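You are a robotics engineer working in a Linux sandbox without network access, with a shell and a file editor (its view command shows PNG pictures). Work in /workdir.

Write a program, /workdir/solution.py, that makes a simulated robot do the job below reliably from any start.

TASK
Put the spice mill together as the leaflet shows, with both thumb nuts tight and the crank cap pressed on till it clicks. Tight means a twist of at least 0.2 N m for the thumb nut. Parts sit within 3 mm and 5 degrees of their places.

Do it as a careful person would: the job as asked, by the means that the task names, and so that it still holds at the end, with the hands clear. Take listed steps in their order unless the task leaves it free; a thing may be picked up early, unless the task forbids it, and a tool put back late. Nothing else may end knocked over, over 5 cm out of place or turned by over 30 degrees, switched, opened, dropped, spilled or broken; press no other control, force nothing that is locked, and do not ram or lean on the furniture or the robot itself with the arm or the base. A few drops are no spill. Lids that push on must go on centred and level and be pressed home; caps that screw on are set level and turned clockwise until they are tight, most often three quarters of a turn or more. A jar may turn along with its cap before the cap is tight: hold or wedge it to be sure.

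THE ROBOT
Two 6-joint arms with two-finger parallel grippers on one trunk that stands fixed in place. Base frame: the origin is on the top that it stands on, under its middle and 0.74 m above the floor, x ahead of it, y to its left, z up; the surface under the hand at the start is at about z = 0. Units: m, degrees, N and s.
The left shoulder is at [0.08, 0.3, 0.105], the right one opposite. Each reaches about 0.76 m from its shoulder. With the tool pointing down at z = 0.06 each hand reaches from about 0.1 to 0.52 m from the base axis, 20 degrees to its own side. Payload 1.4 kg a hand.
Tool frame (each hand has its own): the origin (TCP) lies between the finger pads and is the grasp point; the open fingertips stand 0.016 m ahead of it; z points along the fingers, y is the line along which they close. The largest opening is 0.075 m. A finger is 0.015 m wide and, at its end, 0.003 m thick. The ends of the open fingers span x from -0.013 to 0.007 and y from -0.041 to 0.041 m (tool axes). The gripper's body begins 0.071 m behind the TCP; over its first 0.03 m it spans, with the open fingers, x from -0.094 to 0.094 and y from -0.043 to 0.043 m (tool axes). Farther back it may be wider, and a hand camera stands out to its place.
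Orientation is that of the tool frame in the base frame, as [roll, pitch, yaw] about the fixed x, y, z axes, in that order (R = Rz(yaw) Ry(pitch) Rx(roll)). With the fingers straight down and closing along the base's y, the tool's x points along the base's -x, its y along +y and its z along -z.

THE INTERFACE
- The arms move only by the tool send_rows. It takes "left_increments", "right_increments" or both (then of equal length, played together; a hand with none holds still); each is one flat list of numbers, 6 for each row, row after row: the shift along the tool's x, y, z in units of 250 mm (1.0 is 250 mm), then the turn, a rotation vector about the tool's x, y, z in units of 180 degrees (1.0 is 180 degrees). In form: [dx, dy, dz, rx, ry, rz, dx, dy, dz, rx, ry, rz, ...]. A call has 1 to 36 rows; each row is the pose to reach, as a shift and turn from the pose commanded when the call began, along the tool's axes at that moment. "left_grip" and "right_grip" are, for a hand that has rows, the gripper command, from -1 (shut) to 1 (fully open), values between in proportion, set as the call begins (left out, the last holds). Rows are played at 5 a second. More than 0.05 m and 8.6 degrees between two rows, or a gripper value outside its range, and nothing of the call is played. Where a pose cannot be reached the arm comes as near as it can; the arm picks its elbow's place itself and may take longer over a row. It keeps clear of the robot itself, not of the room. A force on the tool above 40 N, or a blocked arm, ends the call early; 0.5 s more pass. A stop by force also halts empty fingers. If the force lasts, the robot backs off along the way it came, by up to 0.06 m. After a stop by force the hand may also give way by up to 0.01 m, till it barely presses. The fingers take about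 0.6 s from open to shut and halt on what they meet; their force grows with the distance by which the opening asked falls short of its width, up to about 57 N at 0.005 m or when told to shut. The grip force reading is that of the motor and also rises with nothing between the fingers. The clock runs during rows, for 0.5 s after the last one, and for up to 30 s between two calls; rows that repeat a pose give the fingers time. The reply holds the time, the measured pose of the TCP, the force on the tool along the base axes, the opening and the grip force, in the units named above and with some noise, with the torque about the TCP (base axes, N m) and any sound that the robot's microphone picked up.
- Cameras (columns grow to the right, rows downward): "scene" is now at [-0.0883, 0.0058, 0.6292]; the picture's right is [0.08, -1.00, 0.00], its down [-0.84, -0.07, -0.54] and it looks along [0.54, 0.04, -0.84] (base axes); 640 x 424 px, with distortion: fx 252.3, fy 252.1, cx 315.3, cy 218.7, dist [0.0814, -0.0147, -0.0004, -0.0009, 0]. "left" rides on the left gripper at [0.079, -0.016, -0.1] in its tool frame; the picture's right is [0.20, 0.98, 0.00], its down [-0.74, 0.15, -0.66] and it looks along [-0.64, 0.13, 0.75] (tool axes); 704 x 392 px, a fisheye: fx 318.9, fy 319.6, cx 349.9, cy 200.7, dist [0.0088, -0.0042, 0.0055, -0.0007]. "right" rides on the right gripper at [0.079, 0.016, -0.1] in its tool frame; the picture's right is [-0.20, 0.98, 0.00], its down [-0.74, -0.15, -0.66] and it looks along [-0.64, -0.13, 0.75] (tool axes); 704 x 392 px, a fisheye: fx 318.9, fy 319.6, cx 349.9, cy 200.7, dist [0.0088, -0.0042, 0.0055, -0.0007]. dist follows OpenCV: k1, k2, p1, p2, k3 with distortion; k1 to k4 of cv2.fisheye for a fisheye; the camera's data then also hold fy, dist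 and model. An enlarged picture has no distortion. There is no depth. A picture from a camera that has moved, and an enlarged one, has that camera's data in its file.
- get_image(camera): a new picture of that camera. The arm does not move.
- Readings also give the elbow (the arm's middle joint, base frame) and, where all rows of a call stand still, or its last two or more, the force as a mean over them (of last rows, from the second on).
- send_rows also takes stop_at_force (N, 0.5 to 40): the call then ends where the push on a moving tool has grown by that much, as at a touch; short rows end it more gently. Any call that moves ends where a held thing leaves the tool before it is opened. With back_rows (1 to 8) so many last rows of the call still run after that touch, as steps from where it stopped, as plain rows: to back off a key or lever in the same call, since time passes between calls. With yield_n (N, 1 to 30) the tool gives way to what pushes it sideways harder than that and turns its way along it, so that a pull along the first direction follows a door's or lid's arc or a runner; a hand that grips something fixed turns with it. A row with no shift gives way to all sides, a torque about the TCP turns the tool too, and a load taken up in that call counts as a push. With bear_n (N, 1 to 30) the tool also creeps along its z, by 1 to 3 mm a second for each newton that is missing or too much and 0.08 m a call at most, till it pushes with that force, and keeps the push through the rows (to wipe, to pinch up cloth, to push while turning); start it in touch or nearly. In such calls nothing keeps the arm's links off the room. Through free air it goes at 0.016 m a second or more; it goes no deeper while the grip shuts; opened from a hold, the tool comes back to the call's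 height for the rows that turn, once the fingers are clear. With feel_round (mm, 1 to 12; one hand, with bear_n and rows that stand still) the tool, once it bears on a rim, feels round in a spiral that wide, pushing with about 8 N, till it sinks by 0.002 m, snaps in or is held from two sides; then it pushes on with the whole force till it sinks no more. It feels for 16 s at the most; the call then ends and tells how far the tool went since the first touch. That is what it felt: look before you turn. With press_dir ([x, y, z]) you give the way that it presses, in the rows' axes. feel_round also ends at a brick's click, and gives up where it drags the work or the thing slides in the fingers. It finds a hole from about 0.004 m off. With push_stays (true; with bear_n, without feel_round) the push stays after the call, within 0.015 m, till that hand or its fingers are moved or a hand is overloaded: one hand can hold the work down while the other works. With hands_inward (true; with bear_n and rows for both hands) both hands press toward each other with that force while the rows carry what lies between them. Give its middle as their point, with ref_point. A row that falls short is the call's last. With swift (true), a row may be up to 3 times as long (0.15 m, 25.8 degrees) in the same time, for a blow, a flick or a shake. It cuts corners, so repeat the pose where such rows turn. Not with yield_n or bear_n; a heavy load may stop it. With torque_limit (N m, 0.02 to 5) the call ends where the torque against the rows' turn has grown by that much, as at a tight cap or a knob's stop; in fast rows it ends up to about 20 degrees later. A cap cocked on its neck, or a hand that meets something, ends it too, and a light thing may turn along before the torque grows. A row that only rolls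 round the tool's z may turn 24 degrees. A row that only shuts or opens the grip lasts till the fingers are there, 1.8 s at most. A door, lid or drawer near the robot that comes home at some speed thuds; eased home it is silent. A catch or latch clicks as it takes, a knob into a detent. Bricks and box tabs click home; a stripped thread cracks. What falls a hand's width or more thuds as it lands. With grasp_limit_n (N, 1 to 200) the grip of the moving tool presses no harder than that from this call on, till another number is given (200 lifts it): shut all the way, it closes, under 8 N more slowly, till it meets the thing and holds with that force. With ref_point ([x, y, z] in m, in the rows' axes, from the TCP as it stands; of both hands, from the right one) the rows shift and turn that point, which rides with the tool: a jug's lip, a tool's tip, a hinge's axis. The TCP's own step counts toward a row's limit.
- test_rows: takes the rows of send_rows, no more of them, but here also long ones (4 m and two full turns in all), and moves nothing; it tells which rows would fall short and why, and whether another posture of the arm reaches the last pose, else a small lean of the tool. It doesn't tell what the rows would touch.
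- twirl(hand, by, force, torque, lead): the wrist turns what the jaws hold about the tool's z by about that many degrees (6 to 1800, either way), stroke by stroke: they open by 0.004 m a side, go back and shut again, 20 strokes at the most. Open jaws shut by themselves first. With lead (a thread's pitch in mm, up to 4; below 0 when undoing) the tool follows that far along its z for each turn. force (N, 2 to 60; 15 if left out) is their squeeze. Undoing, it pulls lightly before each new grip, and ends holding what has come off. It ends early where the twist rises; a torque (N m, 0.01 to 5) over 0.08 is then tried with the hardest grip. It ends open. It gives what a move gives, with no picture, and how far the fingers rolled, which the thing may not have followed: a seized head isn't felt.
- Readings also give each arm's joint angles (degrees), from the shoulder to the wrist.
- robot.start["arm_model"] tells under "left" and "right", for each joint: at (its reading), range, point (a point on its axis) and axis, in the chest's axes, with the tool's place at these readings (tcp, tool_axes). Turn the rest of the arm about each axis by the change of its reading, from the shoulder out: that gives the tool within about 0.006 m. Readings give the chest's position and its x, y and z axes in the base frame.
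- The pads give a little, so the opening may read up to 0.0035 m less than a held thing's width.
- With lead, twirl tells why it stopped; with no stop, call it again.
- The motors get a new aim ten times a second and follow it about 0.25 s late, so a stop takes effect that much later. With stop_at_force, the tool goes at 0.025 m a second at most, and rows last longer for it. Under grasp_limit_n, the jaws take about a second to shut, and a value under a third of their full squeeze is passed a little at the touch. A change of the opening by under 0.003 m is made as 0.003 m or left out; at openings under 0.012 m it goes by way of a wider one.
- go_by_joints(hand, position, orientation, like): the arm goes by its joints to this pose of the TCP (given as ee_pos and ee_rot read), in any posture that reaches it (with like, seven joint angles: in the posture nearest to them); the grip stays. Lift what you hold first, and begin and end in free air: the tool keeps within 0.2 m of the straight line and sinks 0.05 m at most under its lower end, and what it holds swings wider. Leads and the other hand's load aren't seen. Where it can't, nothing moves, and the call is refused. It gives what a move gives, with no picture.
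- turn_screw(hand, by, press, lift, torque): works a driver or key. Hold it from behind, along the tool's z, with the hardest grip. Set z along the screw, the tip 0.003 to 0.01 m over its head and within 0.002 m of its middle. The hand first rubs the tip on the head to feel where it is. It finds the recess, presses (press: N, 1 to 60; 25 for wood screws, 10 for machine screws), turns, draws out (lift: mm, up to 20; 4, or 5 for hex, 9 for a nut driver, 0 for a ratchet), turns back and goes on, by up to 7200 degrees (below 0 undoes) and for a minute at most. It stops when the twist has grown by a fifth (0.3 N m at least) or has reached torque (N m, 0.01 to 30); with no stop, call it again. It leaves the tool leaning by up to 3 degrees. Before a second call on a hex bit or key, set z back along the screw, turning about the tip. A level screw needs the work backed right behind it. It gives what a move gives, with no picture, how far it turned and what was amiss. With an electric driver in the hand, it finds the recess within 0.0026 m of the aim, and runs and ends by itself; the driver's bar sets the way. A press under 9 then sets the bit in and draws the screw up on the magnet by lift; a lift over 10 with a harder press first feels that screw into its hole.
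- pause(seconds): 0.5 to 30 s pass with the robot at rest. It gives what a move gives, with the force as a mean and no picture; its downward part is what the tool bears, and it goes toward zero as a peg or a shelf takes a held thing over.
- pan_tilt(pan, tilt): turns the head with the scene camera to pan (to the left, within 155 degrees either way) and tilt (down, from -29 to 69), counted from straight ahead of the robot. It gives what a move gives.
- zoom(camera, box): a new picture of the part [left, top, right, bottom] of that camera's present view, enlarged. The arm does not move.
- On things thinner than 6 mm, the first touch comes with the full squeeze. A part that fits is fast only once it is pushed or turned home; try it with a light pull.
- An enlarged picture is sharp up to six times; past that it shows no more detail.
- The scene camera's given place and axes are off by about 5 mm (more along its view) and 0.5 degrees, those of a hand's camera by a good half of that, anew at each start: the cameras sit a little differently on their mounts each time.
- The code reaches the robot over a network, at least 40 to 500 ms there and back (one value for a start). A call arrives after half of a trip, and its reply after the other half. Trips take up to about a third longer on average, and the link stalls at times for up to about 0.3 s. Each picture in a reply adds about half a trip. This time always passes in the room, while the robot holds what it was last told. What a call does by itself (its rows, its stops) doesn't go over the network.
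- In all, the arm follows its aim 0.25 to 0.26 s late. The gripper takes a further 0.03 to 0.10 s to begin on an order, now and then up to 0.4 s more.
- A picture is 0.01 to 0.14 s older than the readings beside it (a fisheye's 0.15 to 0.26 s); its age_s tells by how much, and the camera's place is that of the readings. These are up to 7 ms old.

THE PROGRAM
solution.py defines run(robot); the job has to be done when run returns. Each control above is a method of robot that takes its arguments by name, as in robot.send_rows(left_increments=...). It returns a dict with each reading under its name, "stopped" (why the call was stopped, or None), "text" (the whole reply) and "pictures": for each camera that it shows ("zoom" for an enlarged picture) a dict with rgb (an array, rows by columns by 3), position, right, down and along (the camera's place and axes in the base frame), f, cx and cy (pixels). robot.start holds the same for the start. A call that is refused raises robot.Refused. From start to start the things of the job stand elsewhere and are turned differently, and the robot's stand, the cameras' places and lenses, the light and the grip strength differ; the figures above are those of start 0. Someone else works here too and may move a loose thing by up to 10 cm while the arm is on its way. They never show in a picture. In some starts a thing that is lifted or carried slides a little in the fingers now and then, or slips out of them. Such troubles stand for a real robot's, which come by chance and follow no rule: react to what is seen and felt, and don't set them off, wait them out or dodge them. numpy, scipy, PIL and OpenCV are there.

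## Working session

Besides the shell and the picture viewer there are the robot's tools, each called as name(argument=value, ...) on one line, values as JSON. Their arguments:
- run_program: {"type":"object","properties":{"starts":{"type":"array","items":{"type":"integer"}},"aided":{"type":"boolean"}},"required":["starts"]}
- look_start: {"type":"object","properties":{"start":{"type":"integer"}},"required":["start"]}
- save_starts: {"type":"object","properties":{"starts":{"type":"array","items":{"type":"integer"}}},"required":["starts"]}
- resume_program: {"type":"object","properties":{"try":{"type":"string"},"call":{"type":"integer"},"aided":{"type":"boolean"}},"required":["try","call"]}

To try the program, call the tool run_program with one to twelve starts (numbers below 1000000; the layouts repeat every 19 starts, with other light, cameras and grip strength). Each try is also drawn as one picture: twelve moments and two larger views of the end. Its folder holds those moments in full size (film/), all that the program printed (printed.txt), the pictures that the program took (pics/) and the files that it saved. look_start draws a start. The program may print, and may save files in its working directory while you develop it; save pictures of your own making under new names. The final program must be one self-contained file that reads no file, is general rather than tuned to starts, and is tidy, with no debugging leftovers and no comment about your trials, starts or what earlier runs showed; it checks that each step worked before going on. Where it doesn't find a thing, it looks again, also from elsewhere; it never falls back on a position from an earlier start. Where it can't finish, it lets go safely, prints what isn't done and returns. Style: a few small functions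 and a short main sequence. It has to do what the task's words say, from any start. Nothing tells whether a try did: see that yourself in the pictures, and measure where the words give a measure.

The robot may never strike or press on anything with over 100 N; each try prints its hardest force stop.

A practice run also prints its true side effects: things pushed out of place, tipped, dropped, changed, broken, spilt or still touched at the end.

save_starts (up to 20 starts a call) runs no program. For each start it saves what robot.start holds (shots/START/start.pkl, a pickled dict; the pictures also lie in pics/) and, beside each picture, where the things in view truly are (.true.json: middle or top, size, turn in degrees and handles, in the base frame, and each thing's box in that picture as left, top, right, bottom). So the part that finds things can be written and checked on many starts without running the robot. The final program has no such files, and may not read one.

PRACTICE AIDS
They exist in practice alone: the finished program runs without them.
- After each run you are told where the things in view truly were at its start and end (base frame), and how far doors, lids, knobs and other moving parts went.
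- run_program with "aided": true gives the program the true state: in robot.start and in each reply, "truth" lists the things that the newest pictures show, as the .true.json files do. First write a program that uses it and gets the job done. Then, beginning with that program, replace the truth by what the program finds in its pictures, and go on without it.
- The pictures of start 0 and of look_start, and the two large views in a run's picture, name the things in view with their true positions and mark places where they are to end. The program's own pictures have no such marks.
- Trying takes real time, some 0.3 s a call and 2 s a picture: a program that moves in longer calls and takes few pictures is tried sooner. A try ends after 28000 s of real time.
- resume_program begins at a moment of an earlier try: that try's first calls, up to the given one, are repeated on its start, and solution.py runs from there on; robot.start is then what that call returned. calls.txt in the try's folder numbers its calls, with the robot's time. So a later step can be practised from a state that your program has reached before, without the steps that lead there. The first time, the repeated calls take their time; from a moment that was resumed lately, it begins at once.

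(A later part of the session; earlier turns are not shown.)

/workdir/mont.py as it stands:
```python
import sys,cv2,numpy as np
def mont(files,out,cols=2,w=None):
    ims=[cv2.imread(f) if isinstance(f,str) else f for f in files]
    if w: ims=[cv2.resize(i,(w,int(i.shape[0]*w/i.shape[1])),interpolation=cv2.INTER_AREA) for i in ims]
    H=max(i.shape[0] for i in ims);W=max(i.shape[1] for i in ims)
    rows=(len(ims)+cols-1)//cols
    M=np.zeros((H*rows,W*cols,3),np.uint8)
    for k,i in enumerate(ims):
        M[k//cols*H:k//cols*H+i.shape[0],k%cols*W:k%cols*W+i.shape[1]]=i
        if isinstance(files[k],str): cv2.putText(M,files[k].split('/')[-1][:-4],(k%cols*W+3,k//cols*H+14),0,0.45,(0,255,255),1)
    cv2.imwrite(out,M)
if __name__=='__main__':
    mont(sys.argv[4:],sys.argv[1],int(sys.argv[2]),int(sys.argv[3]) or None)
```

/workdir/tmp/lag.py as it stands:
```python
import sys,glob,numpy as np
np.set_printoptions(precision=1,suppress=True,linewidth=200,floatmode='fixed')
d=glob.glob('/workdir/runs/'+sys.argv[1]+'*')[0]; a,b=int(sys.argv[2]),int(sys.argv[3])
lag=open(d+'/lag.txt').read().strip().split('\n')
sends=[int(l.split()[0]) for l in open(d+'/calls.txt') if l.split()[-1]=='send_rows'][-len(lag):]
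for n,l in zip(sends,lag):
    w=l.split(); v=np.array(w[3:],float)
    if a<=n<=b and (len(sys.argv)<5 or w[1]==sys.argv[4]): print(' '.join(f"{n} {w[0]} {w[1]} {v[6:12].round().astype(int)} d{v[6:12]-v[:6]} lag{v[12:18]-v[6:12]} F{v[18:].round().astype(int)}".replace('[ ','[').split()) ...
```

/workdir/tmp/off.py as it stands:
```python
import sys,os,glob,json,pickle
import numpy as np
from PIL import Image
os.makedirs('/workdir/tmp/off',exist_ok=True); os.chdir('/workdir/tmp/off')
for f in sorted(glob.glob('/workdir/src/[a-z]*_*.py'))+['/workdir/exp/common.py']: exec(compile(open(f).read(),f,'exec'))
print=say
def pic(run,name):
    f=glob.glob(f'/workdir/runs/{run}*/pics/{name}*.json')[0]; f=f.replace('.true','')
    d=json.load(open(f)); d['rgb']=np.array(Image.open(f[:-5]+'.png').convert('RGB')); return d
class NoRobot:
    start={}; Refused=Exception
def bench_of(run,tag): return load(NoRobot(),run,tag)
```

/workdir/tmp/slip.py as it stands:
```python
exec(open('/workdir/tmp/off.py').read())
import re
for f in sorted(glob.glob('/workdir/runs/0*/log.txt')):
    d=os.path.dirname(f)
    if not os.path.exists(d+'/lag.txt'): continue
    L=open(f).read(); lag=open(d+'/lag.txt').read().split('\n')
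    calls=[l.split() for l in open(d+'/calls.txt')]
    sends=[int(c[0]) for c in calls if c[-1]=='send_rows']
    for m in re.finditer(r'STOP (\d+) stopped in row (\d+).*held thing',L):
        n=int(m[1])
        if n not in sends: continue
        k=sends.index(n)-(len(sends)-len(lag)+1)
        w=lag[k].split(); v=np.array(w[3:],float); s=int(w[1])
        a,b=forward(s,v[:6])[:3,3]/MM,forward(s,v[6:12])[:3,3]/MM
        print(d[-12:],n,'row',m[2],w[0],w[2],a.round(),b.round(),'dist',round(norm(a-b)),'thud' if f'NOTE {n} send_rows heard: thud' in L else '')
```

```bash
cd /workdir && cat src/k_steps.py
```

```text
# ---------------------------------------------------------------- the steps of the leaflet

TURNING = Grip(26, 7)


def fit_drawer(bench, drawer):
    if not bench.on_mill(drawer):
        slide_in(bench, drawer)
    push_home(bench, drawer, bench.mill.T @ drawer.seat @ pose((0.0483, 0, 0)))


def slide_in(bench, drawer):
    """Puts the drawer far enough into its slot to stay there."""
    for part in bench.parts[1:]:
        if in_lane(bench, part) and part is not bench.spindle:
            fetch(bench, part, aside=True)
    arm, seat = fetch(bench, drawer)
    mouth, back, inward = seat @ pose((-0.042, 0, 0)), (0.093, 0, 0), seat[:3, 0]
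    before = mouth @ pose((-0.014, 0, 0)) @ inv(arm.hold)
    bench.go(arm, next(moved(before, z=z) for z in (80, 55, 30, 10) if z == 10 or ease(arm, bench.room(arm), [moved(before, z=z)], 65) > 0))
    bench.sight(arm)
    arm.glide(moved(before, z=10))
    for side, up in ((0, 0), (0, -1), (1.4, 0), (-1.4, 0), (0, 1.5), (2.8, 0), (-2.8, 0)):
        aim = mouth @ pose((0, side * MM, up * MM))
        align(bench, arm, aim @ pose((-0.0042, 0, 0.008), y=1.5), (1.5, 0.5, 1.5, 1, 1, 1), back)
        align(bench, arm, aim @ pose((-0.0042, 0, 0.002), y=1.5), (1.5, 0.5, 2, 1, 1, 1), back, rounds=1)
        if advance(arm, aim @ pose((0.015, 0, 0.002), y=1.5), inward, 7) < 4 and advance(arm, aim @ pose((0.042, 0, 0.001)), inward, 14) < 8:
            return release(arm)
        arm.glide(mouth @ pose((-0.008, 0, 0.003)) @ inv(arm.hold), step=4)
    raise Trouble("the drawer does not go in")


def push_home(bench, drawer, home):
    """Pushes the drawer home by its knob with the shut fingers."""
    tips, knob = Grip(0, 13), home @ pose((-0.025, 0, 0))
    plan = best_reach(bench, drawer, tips, knob, knob[:3, 0] * -60)
    arm = plan.arm
    bench.go(arm, knob @ pose((-0.062, 0, 0.012)) @ plan.tool, opening=0)
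    bench.sight(arm)
    for x in (-60, -40, -20, 0):
        arm.glide(knob @ pose((x * MM, 0, 0)) @ plan.tool, step=4)
        if DEBUG: print('  poke', x, apart(knob @ plan.tool, arm.T, (0, 0, 0)), arm.force)
    arm.press(9 * knob[:3, 0], (0, 0, 0.01), shake=0.3)
    if DEBUG: print('  poke', apart(knob @ plan.tool, arm.T, (0, 0, 0)), arm.force)
    arm.glide(knob @ pose((-0.03, 0, 0.02)) @ plan.tool, step=4)
    arm.grip(40)
    confirm(bench, arm, drawer, home)


def fit_ring(bench, ring):
    arm, seat = fetch(bench, ring)
    bench.go(arm, moved(seat, z=28) @ inv(arm.hold))
    lower(bench, arm, seat, 13, -1, within=(0.5, 0.5, 1, 0.8, 0.8, 1))
    release(arm)
    confirm(bench, arm, ring, seat)


def fit_spindle(bench, spindle):
    arm, seat = fetch(bench, spindle)
    bench.go(arm, moved(seat, z=48) @ inv(arm.hold))
    align(bench, arm, moved(seat, z=37), (1, 1, 2, 1, 1, 3), rounds=2)
    advance(arm, moved(seat, z=12), DOWN, 9)
    lower(bench, arm, seat, 8.4, -1)
    release(arm)
    confirm(bench, arm, spindle, seat)


def fit_hopper(bench, hopper):
    arm, seat = fetch(bench, hopper)
    bench.go(arm, moved(seat, z=104) @ inv(arm.hold))
    lower(bench, arm, seat, 41, 24, within=(0.8, 0.8, 2, 0.7, 0.7, 1), point=(0, 0, 0.04))
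    lower(bench, arm, seat, 20.5, -1, within=(0.5, 0.5, 1.5, 0.7, 0.7, 0.5))
    release(arm)
    confirm(bench, arm, hopper, seat)


def fit_nut(bench, nut):
    if not bench.on_mill(nut):
        arm, seat = fetch(bench, nut)
        bench.go(arm, moved(seat, z=35) @ inv(arm.hold))
        lower(bench, arm, seat, 16.9, 8)
        release(arm)
    confirm(bench, screw_down(bench, nut), nut, bench.mill.T @ nut.seat)


def widest_swing(bench, nut):
    """The arm, tilt, middle heading and half stroke with which a nut on its stud is best turned."""
    options = []
    for arm in bench.arms:
        table = ease_table(arm, bench.room(arm, nut), TURNING, nut, bench.mill.T @ nut.seat, (0, 0, 10))
        for half in range(15, 91, 15):
            least = grey_erosion(table, (1, half * 2 // 15 + 1), mode="wrap")
            i, j = np.unravel_index(least.argmax(), least.shape)
            options.append((min(least[i, j], 5) + 0.1 * half - 99 * (least[i, j] < 0), arm, TILTS[i], ALL_ROUND[j], half))
    if DEBUG: print('swing', [(round(float(o[0]), 1), o[1].name, *o[2:]) for o in options if o[0] > 0])
    return max(options, key=lambda option: option[0])[1:]


def arc(first, last, step):
    """Tool poses, step degrees apart, on the clockwise turn about an upright axis that leads from one pose to another."""
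    move = last @ inv(first)
    pivot, turn = pose((*np.linalg.solve(np.eye(2) - move[:2, :2], move[:2, 3]), 0)), heading(move) % 360 - 360
    return [pivot @ pose((0, 0, move[2, 3] * s), z=turn * s) @ inv(pivot) @ first for s in np.linspace(0, 1, int(-turn / step) + 2)]


def ribs(bench, arm, nut):
    """The phase (complex) of the ribs on the side of a nut that faces the camera, at several heights."""
    view = arm.look(apply(nut.T, NUT.middle), 0.02)
    nut.T, share = view.locate(NUT, nut.T, (2, 2, 3, 0, 0, 0), others=bench.blinds(nut, view), guesses=1)
    if DEBUG: print(f'    ribs {share:.2f}', apart(bench.mill.T @ nut.seat, nut.T, (0, 0, 0))[:3], round(arm.opening, 1), end='')
    if share < 0.5 or abs(arm.opening - 25) > 2.5:
        raise Trouble("the thumb nut is not in the fingers")
    a = np.arctan2(*(view.eye - nut.T[:3, 3])[1::-1]) + np.linspace(-1, 1, 150)
    rings = MM * np.array([np.c_[r * np.cos(a), r * np.sin(a), z + 0 * a] for r, z in RIB_RINGS])
    colours = cv2.remap(view.rgb, view.pixels(nut.T[:3, 3] + rings).astype(np.float32), None, cv2.INTER_LINEAR)
    return np.gradient(np.log(colours.sum(2) + 20.0), axis=1) * np.hanning(len(a)) @ np.exp(1j * RIBS * a)


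def is_tight(bench, arm, nut):
    """Whether the nut stands still while the hand, with its hardest grip, twists it twice by half a rib."""
    before = ribs(bench, arm, nut)
    for _ in range(2):
        axis = pose(nut.T[:3, 3])
        arm.follow([axis @ pose(z=-share * 180 / RIBS) @ inv(axis) @ arm.T for share in (0.5, 1)])
        after = ribs(bench, arm, nut)
        if DEBUG: print(' turned', round(np.angle(after @ before.conj(), deg=True) / RIBS, 1), round(abs(after @ before.conj()) / norm(after) / norm(before), 2))
        if abs(np.angle(after @ before.conj(), deg=True)) / RIBS > 2:
            return False
        before = after
    return True


def screw_down(bench, nut):
    """Runs a nut down its stud, stroke by stroke, until it is tight; gives the arm that did it."""
    arm, tilt, middle, half = widest_swing(bench, nut)
    seat = bench.mill.T @ nut.seat
    first, last = (seat @ TURNING.tool(middle + turn, tilt) @ pose((-MM, 0, 0)) for turn in (half, -half))
    nut.T, arm.width = moved(seat, z=4), TURNING.width
    bench.go(arm, moved(last, z=30), opening=42)
    bench.sight(arm)
    arm.glide(last, step=4)
    bench.sight(arm)
    readings = inverse(arm.side, last) - arm.offset
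    arm.follow([moved(T, z=4) for T in arc(first, last, 7)[::-1]])
    bench.sight(arm)
    path = arc(first, moved(forward(arm.side, readings + arm.offset), z=-0.5), 20 - 0.3 * tilt)
    for _ in range(1800 // half):
        arm.settle(path[0], (0, 0, 0.01), (1.8, 1.8, 1.8, 2, 2, 6), tries=3)
        arm.grip(0, grasp_limit_n=200)
        if is_tight(bench, arm, nut):
            let_go(arm)
            return arm
        arm.follow(path[1:], swift=True)
        arm.relax()
        arm.grip(40)
        arm.follow(path[::-1], swift=True)
    raise Trouble("the thumb nut does not get tight")


def find_hex(bench, arm):
    """Measures where the top of the spindle stands, and how its hexagon is turned."""
    spindle = bench.spindle
    spindle.T = bench.mill.T @ spindle.seat
    bench.sight(arm)
    view = arm.look(apply(spindle.T, TIP.middle), 0.015)
    others = bench.blinds(spindle, view)
    centred = view.locate(TIP, spindle.T, (1.2, 1.2, 0.3, 0, 0, 20), others=others)[0]
    poses = [pose(centred[:3, 3], z=heading(spindle.T) + turn) for turn in range(-30, 30, 6)]
    fits = [view.fit(TIP, T, T, (1, 1, 0.3, 0, 0, 4), T, others, 0.3) for T in poses]
    T, share = max(fits, key=lambda found: found[1])
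    if DEBUG: print('  hex', np.array([f[1] for f in fits]), apart(spindle.T, T, (0, 0, 0)), snap(view, [(TIP, T, others)], 'hex'))
    if share < 0.4:
        raise Trouble("the top of the spindle is not to be seen")
    spindle.T = T
    return (heading(inv(bench.mill.T) @ T) + 30) % 60 - 30


def fit_crank(bench, crank):
    arm, seat = fetch(bench, crank)
    bench.go(arm, moved(seat, z=48) @ inv(arm.hold))
    turn = find_hex(bench, arm)
    turn = max((turn, turn - np.copysign(60, turn)),
               key=lambda a: min(4, joint_room(arm, moved(seat, z=28) @ pose(z=a) @ inv(arm.hold))) - 0.02 * abs(a))
    seat = moved(seat, *(bench.spindle.T - seat)[:2, 3] / MM)
    arm.glide(moved(seat, z=28) @ pose(z=turn) @ inv(arm.hold), step=6)
    lower(bench, arm, seat @ pose(z=turn), 19.7, -1, within=(0.5, 0.5, 1, 0.8, 0.8, 1.5))
    here = pose((arm.T @ arm.hold)[:3, 3], z=heading(seat))
    arm.follow([here @ pose(z=a) @ inv(arm.hold) for a in np.linspace(turn, -np.clip(turn, -7, 7), 10)])
    arm.settle(here @ inv(arm.hold), arm.hold[:3, 3], (1.5, 1.5, 2, 1.5, 1.5, 0.7))
    release(arm)
    confirm(bench, arm, crank, seat, play=6)
    if DEBUG: show_truth(bench, 'mill crank', 'burr spindle')


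def fit_cap(bench, cap):
    arm, seat = fetch(bench, cap)
    bench.go(arm, moved(seat, z=35) @ inv(arm.hold))
    bench.sight(arm)
    bench.spot(arm, bench.crank, (1.2, 1.2, 0.3, 0.3, 0.3, 2))
    seat = moved(seat, *(bench.crank.T - seat)[:2, 3] / MM)
    arm.sounds = ""
    lower(bench, arm, seat, 8.6, 5)
    for force in range(8, 25, 3):
        if "snap" in arm.sounds or norm(apart(seat, arm.T @ arm.hold, (0, 0, 0))[:2]) > 6 or height(arm, seat) < -2.5:
            break
        arm.press(DOWN * force, arm.hold[:3, 3])
        if DEBUG: print('  press', force, apart(seat, arm.T @ arm.hold, (0, 0, 0)), arm.force)
    if "snap" not in arm.sounds:
        raise Trouble("the cap does not click")
    release(arm)
    if DEBUG: bench.sight(arm); bias(bench, arm, cap, 'seat', seat); show_truth(bench, 'mill crank', 'burr spindle', 'crank cap')


def point_crank(bench):
    """Turns the crank, by its knob between the fingers, till it points as the leaflet shows."""
    crank, seat, knob = bench.crank, bench.mill.T @ bench.crank.seat, Grip(21, 18, 70, (0, 15, 30, 150, 165, 180, 195, 210, 330, 345))
    plan = best_reach(bench, crank, knob, seat)
    arm, tool = plan.arm, plan.tool
    bench.go(arm, seat @ knob.standoff(crank, tool, 25), opening=60)
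    for _ in range(4):
        bench.sight(arm)
        crank.T = pose(seat[:3, 3], z=heading(crank.T))
        if not bench.spot(arm, crank, (0.7, 0.7, 0.7, 1, 1, 6)):
            raise Trouble("the crank is not to be seen")
        if DEBUG: print('  pointing', heading(inv(seat) @ crank.T)); show_truth(bench, 'mill crank')
        if abs(heading(inv(seat) @ crank.T)) < 2:
            return
        arm.glide(seat @ tool, step=4)
        bench.sight(arm)
        arm.settle(seat @ tool, (0, 0, 0.01), (0.7, 0.7, 1.5, 1.5, 1.5, 3))
        arm.grip(18, grasp_limit_n=8)
        arm.grip(60)
        arm.glide(seat @ knob.standoff(crank, tool, 10))
    raise Trouble("the crank does not point as the leaflet shows")


# ---------------------------------------------------------------- the job

def get_ready(bench):
    for arm in bench.arms:
        arm.wake()
    bench.find_mill()
    bench.find_leaflet()
    bench.survey()
    bench.calibrate()
    if DEBUG: report(bench); save(bench, 'wake')


def install(bench, part, step):
    free_hands(bench)
    bench.search(bench.survey())
    step(bench, part)
    part.fitted = True
    if DEBUG: save(bench, str(bench.parts.index(part)))


def withdraw(bench):
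    free_hands(bench)
    bench.rest(*bench.arms)


def persist(bench, action, *things):
    """Does an action, and after a mishap begins it anew; tells whether it worked in the end."""
    for arm in bench.arms:
        arm.mishaps.clear()
    for _ in range(TRIES):
        try:
            action(bench, *things)
            return True
        except (Trouble, bench.robot.Refused) as trouble:
            print(f"Mishap: {trouble}.")
            for arm in bench.arms:
                arm.mishaps.append(arm.q)
                arm.sure = False
            if DEBUG: say(bench.robot.n, str(trouble)[:150])
    return False


def run(robot):
    if DEBUG: robot = Tap(robot)
    bench = Bench(robot)
    if persist(bench, get_ready):
        go_on(bench)


def go_on(bench):
    steps = (fit_drawer, fit_ring, fit_spindle, fit_hopper, fit_nut, fit_nut, fit_crank, fit_cap)
    for part, step in zip(bench.parts, steps):
        if not part.fitted and not persist(bench, install, part, step):
            break
    if bench.cap.fitted:
        persist(bench, point_crank)
    persist(bench, withdraw)
    left = [part.name for part in bench.parts if not part.fitted]
    print("Not fitted: " + ", ".join(left) + "." if left else "The mill is put together.")
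    if DEBUG: say(left); show_truth(bench, *NAME)
```

```bash
cd /workdir && grep -n -E "Mishap|STOP|NOTE|CHECKPOINT|route margin|plan |relay" runs/050_start9/log.txt | cut -c1-220 | tail -70; sed -n 575,596p runs/050_start9/calls.txt | cut -c1-200; ls runs/050_start9
```

```text
42:CHECKPOINT wake 47 t 90.8
51:plan drawer -3.3 left0 0 0
52:relay 5.8 left drawer 80 0 [0.24 0.  ] 0
59:route margin -13.717048645019531
61:plan drawer 5.4 right-7.3 32 90
99:CHECKPOINT 0 118 t 273.5
108:plan ring burr 8.7 left0 0 0
134:CHECKPOINT 1 163 t 357.6
141:plan spindle 8.0 left0 16 -45
168:CHECKPOINT 2 196 t 418.9
175:plan hopper 2.8 left0 32 -165
225:CHECKPOINT 3 303 t 606.4
231:plan thumb nut 6.5 left0 16 0
272:CHECKPOINT 4 474 t 937.6
277:plan thumb nut 7.7 left0 8 -75
284:   STOP 485 stopped in row 5 (left hand): the held thing left the tool; the commanded pose is now the measured one
285:Mishap: the left arm was stopped (stopped in row 5 (left hand): the held thing left the tool; the commanded pose is now the measured one).
290:plan thumb nut 7.7 left0 8 -15
324:    ribs 0.37 [-3.09 -3.61 -0.6 ] 25.5Mishap: the thumb nut is not in the fingers.
325:route margin -4.875633239746094
330:   NOTE 572 send_rows heard: thud, thud {'heard': 'thud, thud'}
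334:    ribs 0.25 [-2.69 -1.97 -1.75] 5.3Mishap: the thumb nut is not in the fingers.
335:   STOP 583 stopped in row 4 (left hand): the force on the tool passed its limit at 44 N (the readings are from after the stop); the commanded pose is now the measured one
336:Mishap: the left arm was stopped (stopped in row 4 (left hand): the force on the tool passed its limit at 44 N (the readings are from after the stop); the commanded pose is now the measured one).
337:   STOP 584 stopped in row 6 (left hand): the force on the tool passed its limit at 62 N (the readings are from after the stop); the commanded pose is now the measured one
338:Mishap: the left arm was stopped (stopped in row 6 (left hand): the force on the tool passed its limit at 62 N (the readings are from after the stop); the commanded pose is now the measured one).
339:   STOP 585 stopped in row 4 (left hand): the force on the tool passed its limit at 45 N (the readings are from after the stop); the commanded pose is now the measured one
340:Mishap: the left arm was stopped (stopped in row 4 (left hand): the force on the tool passed its limit at 45 N (the readings are from after the stop); the commanded pose is now the measured one).
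341:   STOP 586 stopped in row 6 (left hand): the force on the tool passed its limit at 67 N (the readings are from after the stop); the commanded pose is now the measured one
342:Mishap: the left arm was stopped (stopped in row 6 (left hand): the force on the tool passed its limit at 67 N (the readings are from after the stop); the commanded pose is now the measured one).
343:   STOP 587 stopped in row 4 (left hand): the force on the tool passed its limit at 44 N (the readings are from after the stop); the commanded pose is now the measured one
344:Mishap: the left arm was stopped (stopped in row 4 (left hand): the force on the tool passed its limit at 44 N (the readings are from after the stop); the commanded pose is now the measured one).
345:   STOP 588 stopped in row 6 (left hand): the force on the tool passed its limit at 74 N (the readings are from after the stop); the commanded pose is now the measured one
346:Mishap: the left arm was stopped (stopped in row 6 (left hand): the force on the tool passed its limit at 74 N (the readings are from after the stop); the commanded pose is now the measured one).
347:   STOP 589 stopped in row 6 (left hand): the force on the tool passed its limit at 56 N (the readings are from after the stop); the commanded pose is now the measured one
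348:Mishap: the left arm was stopped (stopped in row 6 (left hand): the force on the tool passed its limit at 56 N (the readings are from after the stop); the commanded pose is now the measured one).
349:   STOP 590 stopped in row 4 (left hand): the force on the tool passed its limit at 46 N (the readings are from after the stop); the commanded pose is now the measured one
350:Mishap: the left arm was stopped (stopped in row 4 (left hand): the force on the tool passed its limit at 46 N (the readings are from after the stop); the commanded pose is now the measured one).
351:   STOP 591 stopped in row 6 (left hand): the force on the tool passed its limit at 61 N (the readings are from after the stop); the commanded pose is now the measured one
352:Mishap: the left arm was stopped (stopped in row 6 (left hand): the force on the tool passed its limit at 61 N (the readings are from after the stop); the commanded pose is now the measured one).
353:   STOP 592 stopped in row 4 (left hand): the force on the tool passed its limit at 44 N (the readings are from after the stop); the commanded pose is now the measured one
354:Mishap: the left arm was stopped (stopped in row 4 (left hand): the force on the tool passed its limit at 44 N (the readings are from after the stop); the commanded pose is now the measured one).
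355:   STOP 593 stopped in row 6 (left hand): the force on the tool passed its limit at 50 N (the readings are from after the stop); the commanded pose is now the measured one
356:Mishap: the left arm was stopped (stopped in row 6 (left hand): the force on the tool passed its limit at 50 N (the readings are from after the stop); the commanded pose is now the measured one).
575 1131.6 s zoom
576 1137.9 s send_rows
577 1138.3 s zoom
578 1140.8 s send_rows
579 1142.3 s send_rows
580 1143.8 s send_rows
581 1145.6 s send_rows
582 1146.0 s zoom
583 1148.1 s send_rows
584 1150.3 s send_rows
585 1152.0 s send_rows
586 1154.3 s send_rows
587 1156.0 s send_rows
588 1158.0 s send_rows
589 1160.2 s send_rows
590 1161.9 s send_rows
591 1164.1 s send_rows
592 1165.7 s send_rows
593 1168.0 s send_rows
594 1168.4 s get_image
calls.txt
ck_0.pkl
ck_1.pkl
ck_2.pkl
ck_3.pkl
ck_4.pkl
ck_wake.pkl
d001_patch.jpg
d002_patch.jpg
d003_patch.jpg
d004_patch.jpg
d005_patch.jpg
d006_patch.jpg
d007_patch.jpg
d008_patch.jpg
d009_sight.jpg
d010_sight.jpg
d011_sight.jpg
d012_sight.jpg
d013_sight.jpg
d014_sight.jpg
d015_sight.jpg
d016_sight.jpg
d017_sight.jpg
d018_sight.jpg
d019_sight.jpg
d020_sight.jpg
d021_sight.jpg
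d022_sight.jpg
d023_sight.jpg
d024_sight.jpg
d025_spot.jpg
d026_spot.jpg
d027_hold.jpg
d028_hold.jpg
d029_spot.jpg
d030_spot.jpg
d031_hold.jpg
d032_sight.jpg
d033_hold.jpg
d034_sight.jpg
d035_sight.jpg
d036_sight.jpg
d037_sight.jpg
d038_hold.jpg
d039_sight.jpg
d040_sight.jpg
d041_sight.jpg
d042_spot.jpg
d043_patch.jpg
d044_spot.jpg
d045_spot.jpg
d046_hold.jpg
d047_hold.jpg
d048_sight.jpg
d049_sight.jpg
d050_sight.jpg
d051_sight.jpg
d052_sight.jpg
d053_spot.jpg
d054_spot.jpg
d055_spot.jpg
d056_hold.jpg
d057_hold.jpg
d058_sight.jpg
d059_sight.jpg
d060_hold.jpg
d061_sight.jpg
d062_sight.jpg
d063_sight.jpg
d064_spot.jpg
d065_spot.jpg
d066_spot.jpg
d067_hold.jpg
d068_hold.jpg
d069_sight.jpg
d070_sight.jpg
d071_sight.jpg
d072_sight.jpg
d073_hold.jpg
d074_sight.jpg
d075_sight.jpg
d076_sight.jpg
d077_sight.jpg
d078_hold.jpg
d079_sight.jpg
d080_sight.jpg
d081_sight.jpg
d082_sight.jpg
d083_sight.jpg
d084_spot.jpg
d085_spot.jpg
d086_spot.jpg
d087_hold.jpg
d088_hold.jpg
d089_sight.jpg
d090_sight.jpg
d091_sight.jpg
d092_sight.jpg
d093_sight.jpg
d094_sight.jpg
d095_sight.jpg
d096_sight.jpg
d097_spot.jpg
d098_spot.jpg
d099_spot.jpg
d100_hold.jpg
d101_patch.jpg
d102_spot.jpg
d103_spot.jpg
d104_hold.jpg
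d105_hold.jpg
d106_sight.jpg
d107_sight.jpg
d108_sight.jpg
d109_sight.jpg
d110_hold.jpg
d111_sight.jpg
d112_sight.jpg
d113_sight.jpg
d114_sight.jpg
d115_sight.jpg
d116_sight.jpg
d117_sight.jpg
d118_sight.jpg
d119_sight.jpg
d120_sight.jpg
film
film.png
lag.txt
log.txt
pics
printed.txt
solution.py
```

```bash
cd /workdir && sed -n 272,335p runs/050_start9/log.txt | cut -c1-200; ls runs/050_start9 | tail -32 | tr '\n' ' '; python3 tmp/lag.py 050_start9 565 594
```

```text
CHECKPOINT 4 474 t 937.6
  check block shown 1.00 share 0.87
  check thumb nut shown 1.00 share 0.71
  check crank shown 1.00 share 0.86
  check crank cap shown 0.99 share 0.97
plan thumb nut 7.7 left0 8 -75
  spot thumb nut 0.82 [-1.52 -0.72  3.44 -1.07  0.58 -1.08] #98
   far [ 2.06  0.51  5.58 -1.08  0.22 -0.94]
  spot thumb nut 0.86 [-0.25 -0.11 -0.55 -0.32  0.3  -0.07] #99
   near [ 1.32  1.42  0.34 -0.04  0.34  0.17]
   at [-0.17  0.21 -0.09  0.09  0.44  0.18] [-0.3 -1.3  2. ]
  hold thumb nut 24.7 58.7N 0.92 [-0.93 -0.03  0.08 -0.59 -0.14  0.15] [-2.04  0.09 11.93] #100
   STOP 485 stopped in row 5 (left hand): the held thing left the tool; the commanded pose is now the measured one
Mishap: the left arm was stopped (stopped in row 5 (left hand): the held thing left the tool; the commanded pose is now the measured one).
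  check block shown 1.00 share 0.86
  check crank shown 1.00 share 0.86
  check crank cap shown 0.99 share 0.98
  patch [0.33 0.04] 152 thumb nut #101
plan thumb nut 7.7 left0 8 -15
  spot thumb nut 0.56 [-1.23 -0.57  2.52 -0.37 -0.88  0.51] #102
   far [ 0.72 -0.3   5.27 -1.13 -1.44  0.19]
  spot thumb nut 0.53 [ 0.45  0.15 -0.74 -0.12 -0.27 -0.04] #103
   near [ 1.66  1.77 -1.    0.18 -0.37  0.08]
   at [ 1.48  2.37 -0.61  0.42 -0.17 -0.05] [ 0.  -0.6  2. ]
  hold thumb nut 25.5 58.8N 0.57 [-2.28  0.1  -1.93  0.13  0.32  0.08] [-3.07  0.06 10.91] #104
  hold thumb nut 25.5 59.1N 0.55 [ 0.16 -0.01 -0.13  0.05 -0.51  0.13] [-3.    0.03 10.75] #105
  sight 0.78 [-0.12  0.63  1.2   0.48 -0.3   0.46] #106
  align [  4.59  -2.39 -13.04  -2.08  -0.82  -0.36]
  sight 0.81 [-0.61 -0.07  1.49  0.48 -0.13  0.22] #107
  align [-0.22  1.31  0.2  -0.02 -0.24  0.35]
  sight 0.80 [-0.58 -0.44  1.29  0.25 -0.09  0.35] #108
  align [-1.2   0.63  0.4  -0.11 -0.03 -1.18]
  sight 0.81 [-0.49 -0.74  1.37  0.4  -0.17  0.32] #109
  align [-0.97  0.31  0.23 -0.33 -0.03 -0.44]
   dip (0, 0) [ 0.25 -0.37  1.53  0.8   1.86 -0.02] [-3.7  0.7  6.3]
   dip shake [ 0.29 -0.27  1.67  0.75  1.73  0.17] [-1.5  0.   1.6]
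  hold thumb nut 25.5 58.8N 0.55 [-0.28  0.03  0.37 -0.16 -0.33  0.17] [-3.34  0.08 11.11] #110
  sight 0.80 [-0.48 -0.15  1.21  0.22 -0.03  0.41] #111
  align [-2.65 -0.45 -1.13 -0.68 -0.65 -0.16]
  sight 0.79 [-0.23 -0.03  1.28  0.51 -0.17  0.34] #112
  align [-1.04  0.   -1.13 -0.55 -1.06  2.67]
  sight 0.80 [ 0.39 -0.04  1.21  0.36  0.47  0.14] #113
  align [-1.17  0.73 -0.98 -0.16 -1.77  3.16]
  sight 0.79 [-0.17 -0.53  1.29  0.41  0.01  0.2 ] #114
  align [-0.85  0.69 -1.02 -0.49 -1.21  2.72]
   dip (1.1, 0) [-0.23  1.1  -4.89  1.41  3.88 -3.24] [-1.2  0.4 -0.7]
   advance 0.0 [-0.24 -0.58  1.38  0.12 -0.23 -0.47] [ 4.2 -0.8  1.7]
   advance 0.0 [ 0.03 -0.76 -0.48  0.22  0.27 -0.03] [-0.2 -0.6  1.4]
swing [(6.5, 'left', 16, 315, 15), (8.0, 'left', 24, 0, 30), (9.5, 'left', 24, 330, 45), (11.0, 'left', 24, 330, 60), (10.8, 'left', 16, 330, 75)]
  sight 0.76 [ 1.86 -0.31  0.99  0.08 -0.44 -0.1 ] #115
  sight 0.75 [ 1.78  0.52  1.01  0.22 -0.32 -0.17] #116
  sight 0.86 [-1.08 -0.24  0.57  0.32 -0.29  0.39] #117
    ribs 0.37 [-3.09 -3.61 -0.6 ] 25.5Mishap: the thumb nut is not in the fingers.
route margin -4.875633239746094
  check block shown 1.00 share 0.87
  check crank shown 1.00 share 0.86
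  check crank cap shown 0.99 share 0.98
swing [(6.5, 'left', 16, 315, 15), (8.0, 'left', 24, 300, 30), (9.5, 'left', 24, 315, 45), (10.1, 'left', 16, 315, 60), (9.6, 'left', 16, 315, 75)]
   NOTE 572 send_rows heard: thud, thud {'heard': 'thud, thud'}
  sight 0.77 [ 1.86 -1.72  1.18  0.17 -0.85  0.4 ] #118
  sight 0.77 [ 1.05 -0.55  0.86  0.22 -0.64  0.21] #119
  sight 0.80 [-0.44 -0.16  0.94  0.35 -0.28  0.31] #120
    ribs 0.25 [-2.69 -1.97 -1.75] 5.3Mishap: the thumb nut is not in the fingers.
   STOP 583 stopped in row 4 (left hand): the force on the tool passed its limit at 44 N (the readings are from after the stop); the commanded pose is now the measured one
d096_sight.jpg d097_spot.jpg d098_spot.jpg d099_spot.jpg d100_hold.jpg d101_patch.jpg d102_spot.jpg d103_spot.jpg d104_hold.jpg d105_hold.jpg d106_sight.jpg d107_sight.jpg d108_sight.jpg d109_sight.jpg d110_hold.jpg d111_sight.jpg d112_sight.jpg d113_sight.jpg d114_sight.jpg d115_sight.jpg d116_sight.jpg d117_sight.jpg d118_sight.jpg d119_sight.jpg d120_sight.jpg film film.png lag.txt log.txt pics printed.txt solution.py 565 settle 1 [23 -16 124 60 110 52] d[-0.5 0.8 -0.1 -0.6 0.0 0.2] lag[-0.6 0.7 -0.1 -1.3 0.0 -0.1] F[-2 0 0]
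566 grip 1 [23 -16 124 60 110 52] d[-0.1 0.1 0.0 0.0 0.1 0.0] lag[-0.5 0.6 -0.1 -1.3 -0.1 -0.1] F[-2 -1 0]
568 travel 1 [ 4 -24 75 63 92 2] d[-18.7 -9.0 -48.5 2.5 -18.5 -50.1] lag[-0.6 0.6 -1.5 1.2 -1.5 -1.3] F[-1 -1 -5]
572 travel 1 [16 -7 109 82 76 -88] d[11.2 17.3 33.9 18.6 -16.3 -90.3] lag[0.4 0.6 1.0 1.0 -1.1 -1.2] F[0 0 1]
574 follow 1 [15 -7 116 75 75 -90] d[-0.4 0.1 7.1 -6.6 -0.1 -1.0] lag[-0.4 0.4 0.7 -0.9 -0.8 -0.8] F[2 -1 1]
576 follow 1 [18 -12 120 63 100 32] d[ 2.4 -5.0 3.6 -12.2 24.2 121.6] lag[0.6 0.7 -1.3 1.1 1.1 1.1] F[-2 3 -2]
578 settle 1 [18 -11 120 63 100 33] d[0.0 0.7 -0.1 -0.1 0.0 0.9] lag[0.1 0.9 -0.1 -1.7 0.1 1.0] F[-3 1 1]
579 settle 1 [17 -12 120 63 100 33] d[-0.2 -0.1 0.0 0.0 -0.1 0.0] lag[0.2 -0.2 -0.3 -1.7 0.1 1.3] F[-2 0 1]
580 settle 1 [18 -12 120 62 100 33] d[0.2 0.0 0.0 -0.1 0.0 0.4] lag[-0.1 -0.2 -0.2 -1.8 0.0 1.0] F[-1 0 1]
581 grip 1 [18 -12 120 62 100 34] d[-0.1 0.0 0.0 -0.5 0.1 0.2] lag[-0.0 -0.2 -0.2 -1.3 -0.1 0.8] F[1 0 -1]
583 travel 1 [18 -6 115 67 100 35] d[0.0 5.9 -5.1 5.4 0.4 1.3] lag[-0.0 -0.1 0.0 0.0 -0.0 0.0] F[4 -2 0]
584 travel 1 [16 -10 118 64 97 31] d[-1.7 -3.9 3.2 -3.6 -3.1 -3.8] lag[-0.0 0.0 -0.0 0.0 -0.1 -0.0] F[5 -2 -3]
585 travel 1 [16 -4 113 69 98 34] d[0.2 5.6 -4.8 5.2 1.0 3.3] lag[-0.0 0.0 0.1 0.0 0.0 0.0] F[2 -1 1]
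586 travel 1 [15 -8 117 65 96 31] d[-1.0 -4.2 3.5 -3.9 -2.0 -3.5] lag[-0.0 -0.0 0.1 -0.0 -0.1 -0.0] F[4 -2 -2]
587 travel 1 [15 -2 112 70 96 33] d[0.1 5.6 -4.6 5.0 0.6 2.3] lag[-0.0 -0.0 -0.0 0.1 -0.0 0.0] F[4 -1 0]
588 travel 1 [14 -7 116 66 95 30] d[-0.8 -4.2 3.5 -3.9 -1.7 -3.1] lag[0.1 0.0 0.0 0.0 0.0 0.1] F[-1 1 0]
589 travel 1 [14 -10 118 64 95 30] d[0.1 -3.2 2.7 -2.7 0.2 0.4] lag[0.0 -0.0 0.0 -0.0 0.0 0.1] F[4 -5 -1]
590 travel 1 [15 -4 113 69 96 32] d[0.2 5.8 -5.0 5.2 0.5 1.2] lag[-0.1 0.0 0.0 0.0 0.0 -0.0] F[1 0 1]
591 travel 1 [14 -8 116 66 94 30] d[-0.6 -3.5 2.9 -3.2 -1.0 -1.6] lag[0.0 0.0 0.0 0.1 -0.0 -0.1] F[4 -3 0]
592 travel 1 [14 -2 112 70 95 31] d[0.2 5.6 -4.6 5.0 0.4 1.2] lag[-0.0 0.0 -0.1 0.1 -0.0 -0.1] F[4 -2 1]
593 travel 1 [14 -6 115 67 94 30] d[-0.4 -3.9 3.3 -3.5 -0.6 -1.0] lag[-0.0 0.1 -0.0 0.0 -0.1 -0.1] F[1 0 -1]
```

View /workdir/runs/050_start9/film.png

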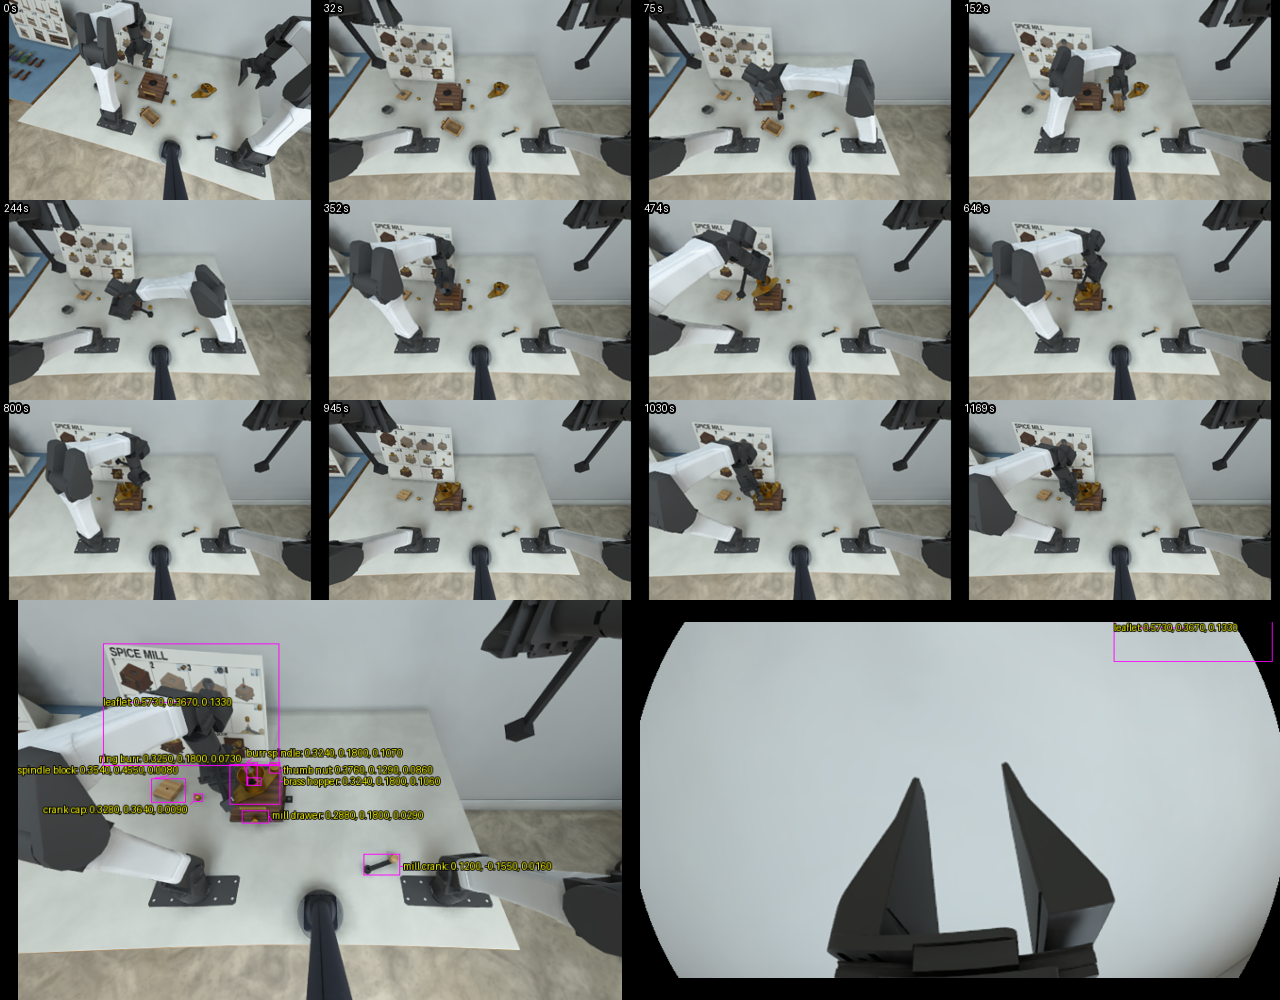

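```bash
cd /workdir && rm -f tmp/a.png; R=runs/050_start9; python3 mont.py tmp/a.png 4 400 $R/d100_hold.jpg $R/d101_patch.jpg $R/d102_spot.jpg $R/d103_spot.jpg $R/d104_hold.jpg $R/d110_hold.jpg $R/d114_sight.jpg $R/d117_sight.jpg; python3 tmp/slip.py 2>/dev/null | tail -30
```

```text
s/035_start3 407 row 18 follow - [376. -81. 100.] [361. -63. 107.] dist 25 
s/042_start2 555 row 9 follow - [ 373. -166.   99.] [ 379. -184.  102.] dist 19 
s/042_start2 567 row 7 follow - [ 371. -165.   97.] [ 392. -176.  100.] dist 23 
/047_start17 325 row 9 follow thumb_nut [527. 189.  20.] [521. 191.  41.] dist 22 
s/047_start4 95 row 5 travel drawer [145.  34.  50.] [149.  29. 118.] dist 69 
s/047_start5 248 row 7 travel hopper [502. -70.  91.] [461. -29. 207.] dist 130 
/049_start17 166 row 6 travel ring_burr [158. 502.  56.] [292. 402. 136.] dist 185 
s/049_start2 680 row 13 follow - [273. -59. 103.] [288. -42. 104.] dist 23 
s/049_start4 82 row 18 travel drawer [250. 234.  62.] [ 194. -108.  160.] dist 360 thud
s/049_start8 98 row 8 travel drawer [145.  69.  54.] [146. -44. 159.] dist 154 
s/049_start9 244 row 6 travel drawer [ 210. -113.   49.] [233. -62. 107.] dist 81 
/050_start14 564 row 5 travel thumb_nut [ 461. -113.   36.] [453. -99. 111.] dist 77 
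/050_start16 453 row 9 follow thumb_nut [ 173. -399.   23.] [ 174. -401.   49.] dist 27 
/050_start18 632 row 13 follow - [276.  38.  98.] [295.  41. 102.] dist 19 
s/050_start9 485 row 5 travel thumb_nut [269.  68.  48.] [278.  86. 147.] dist 101 
```

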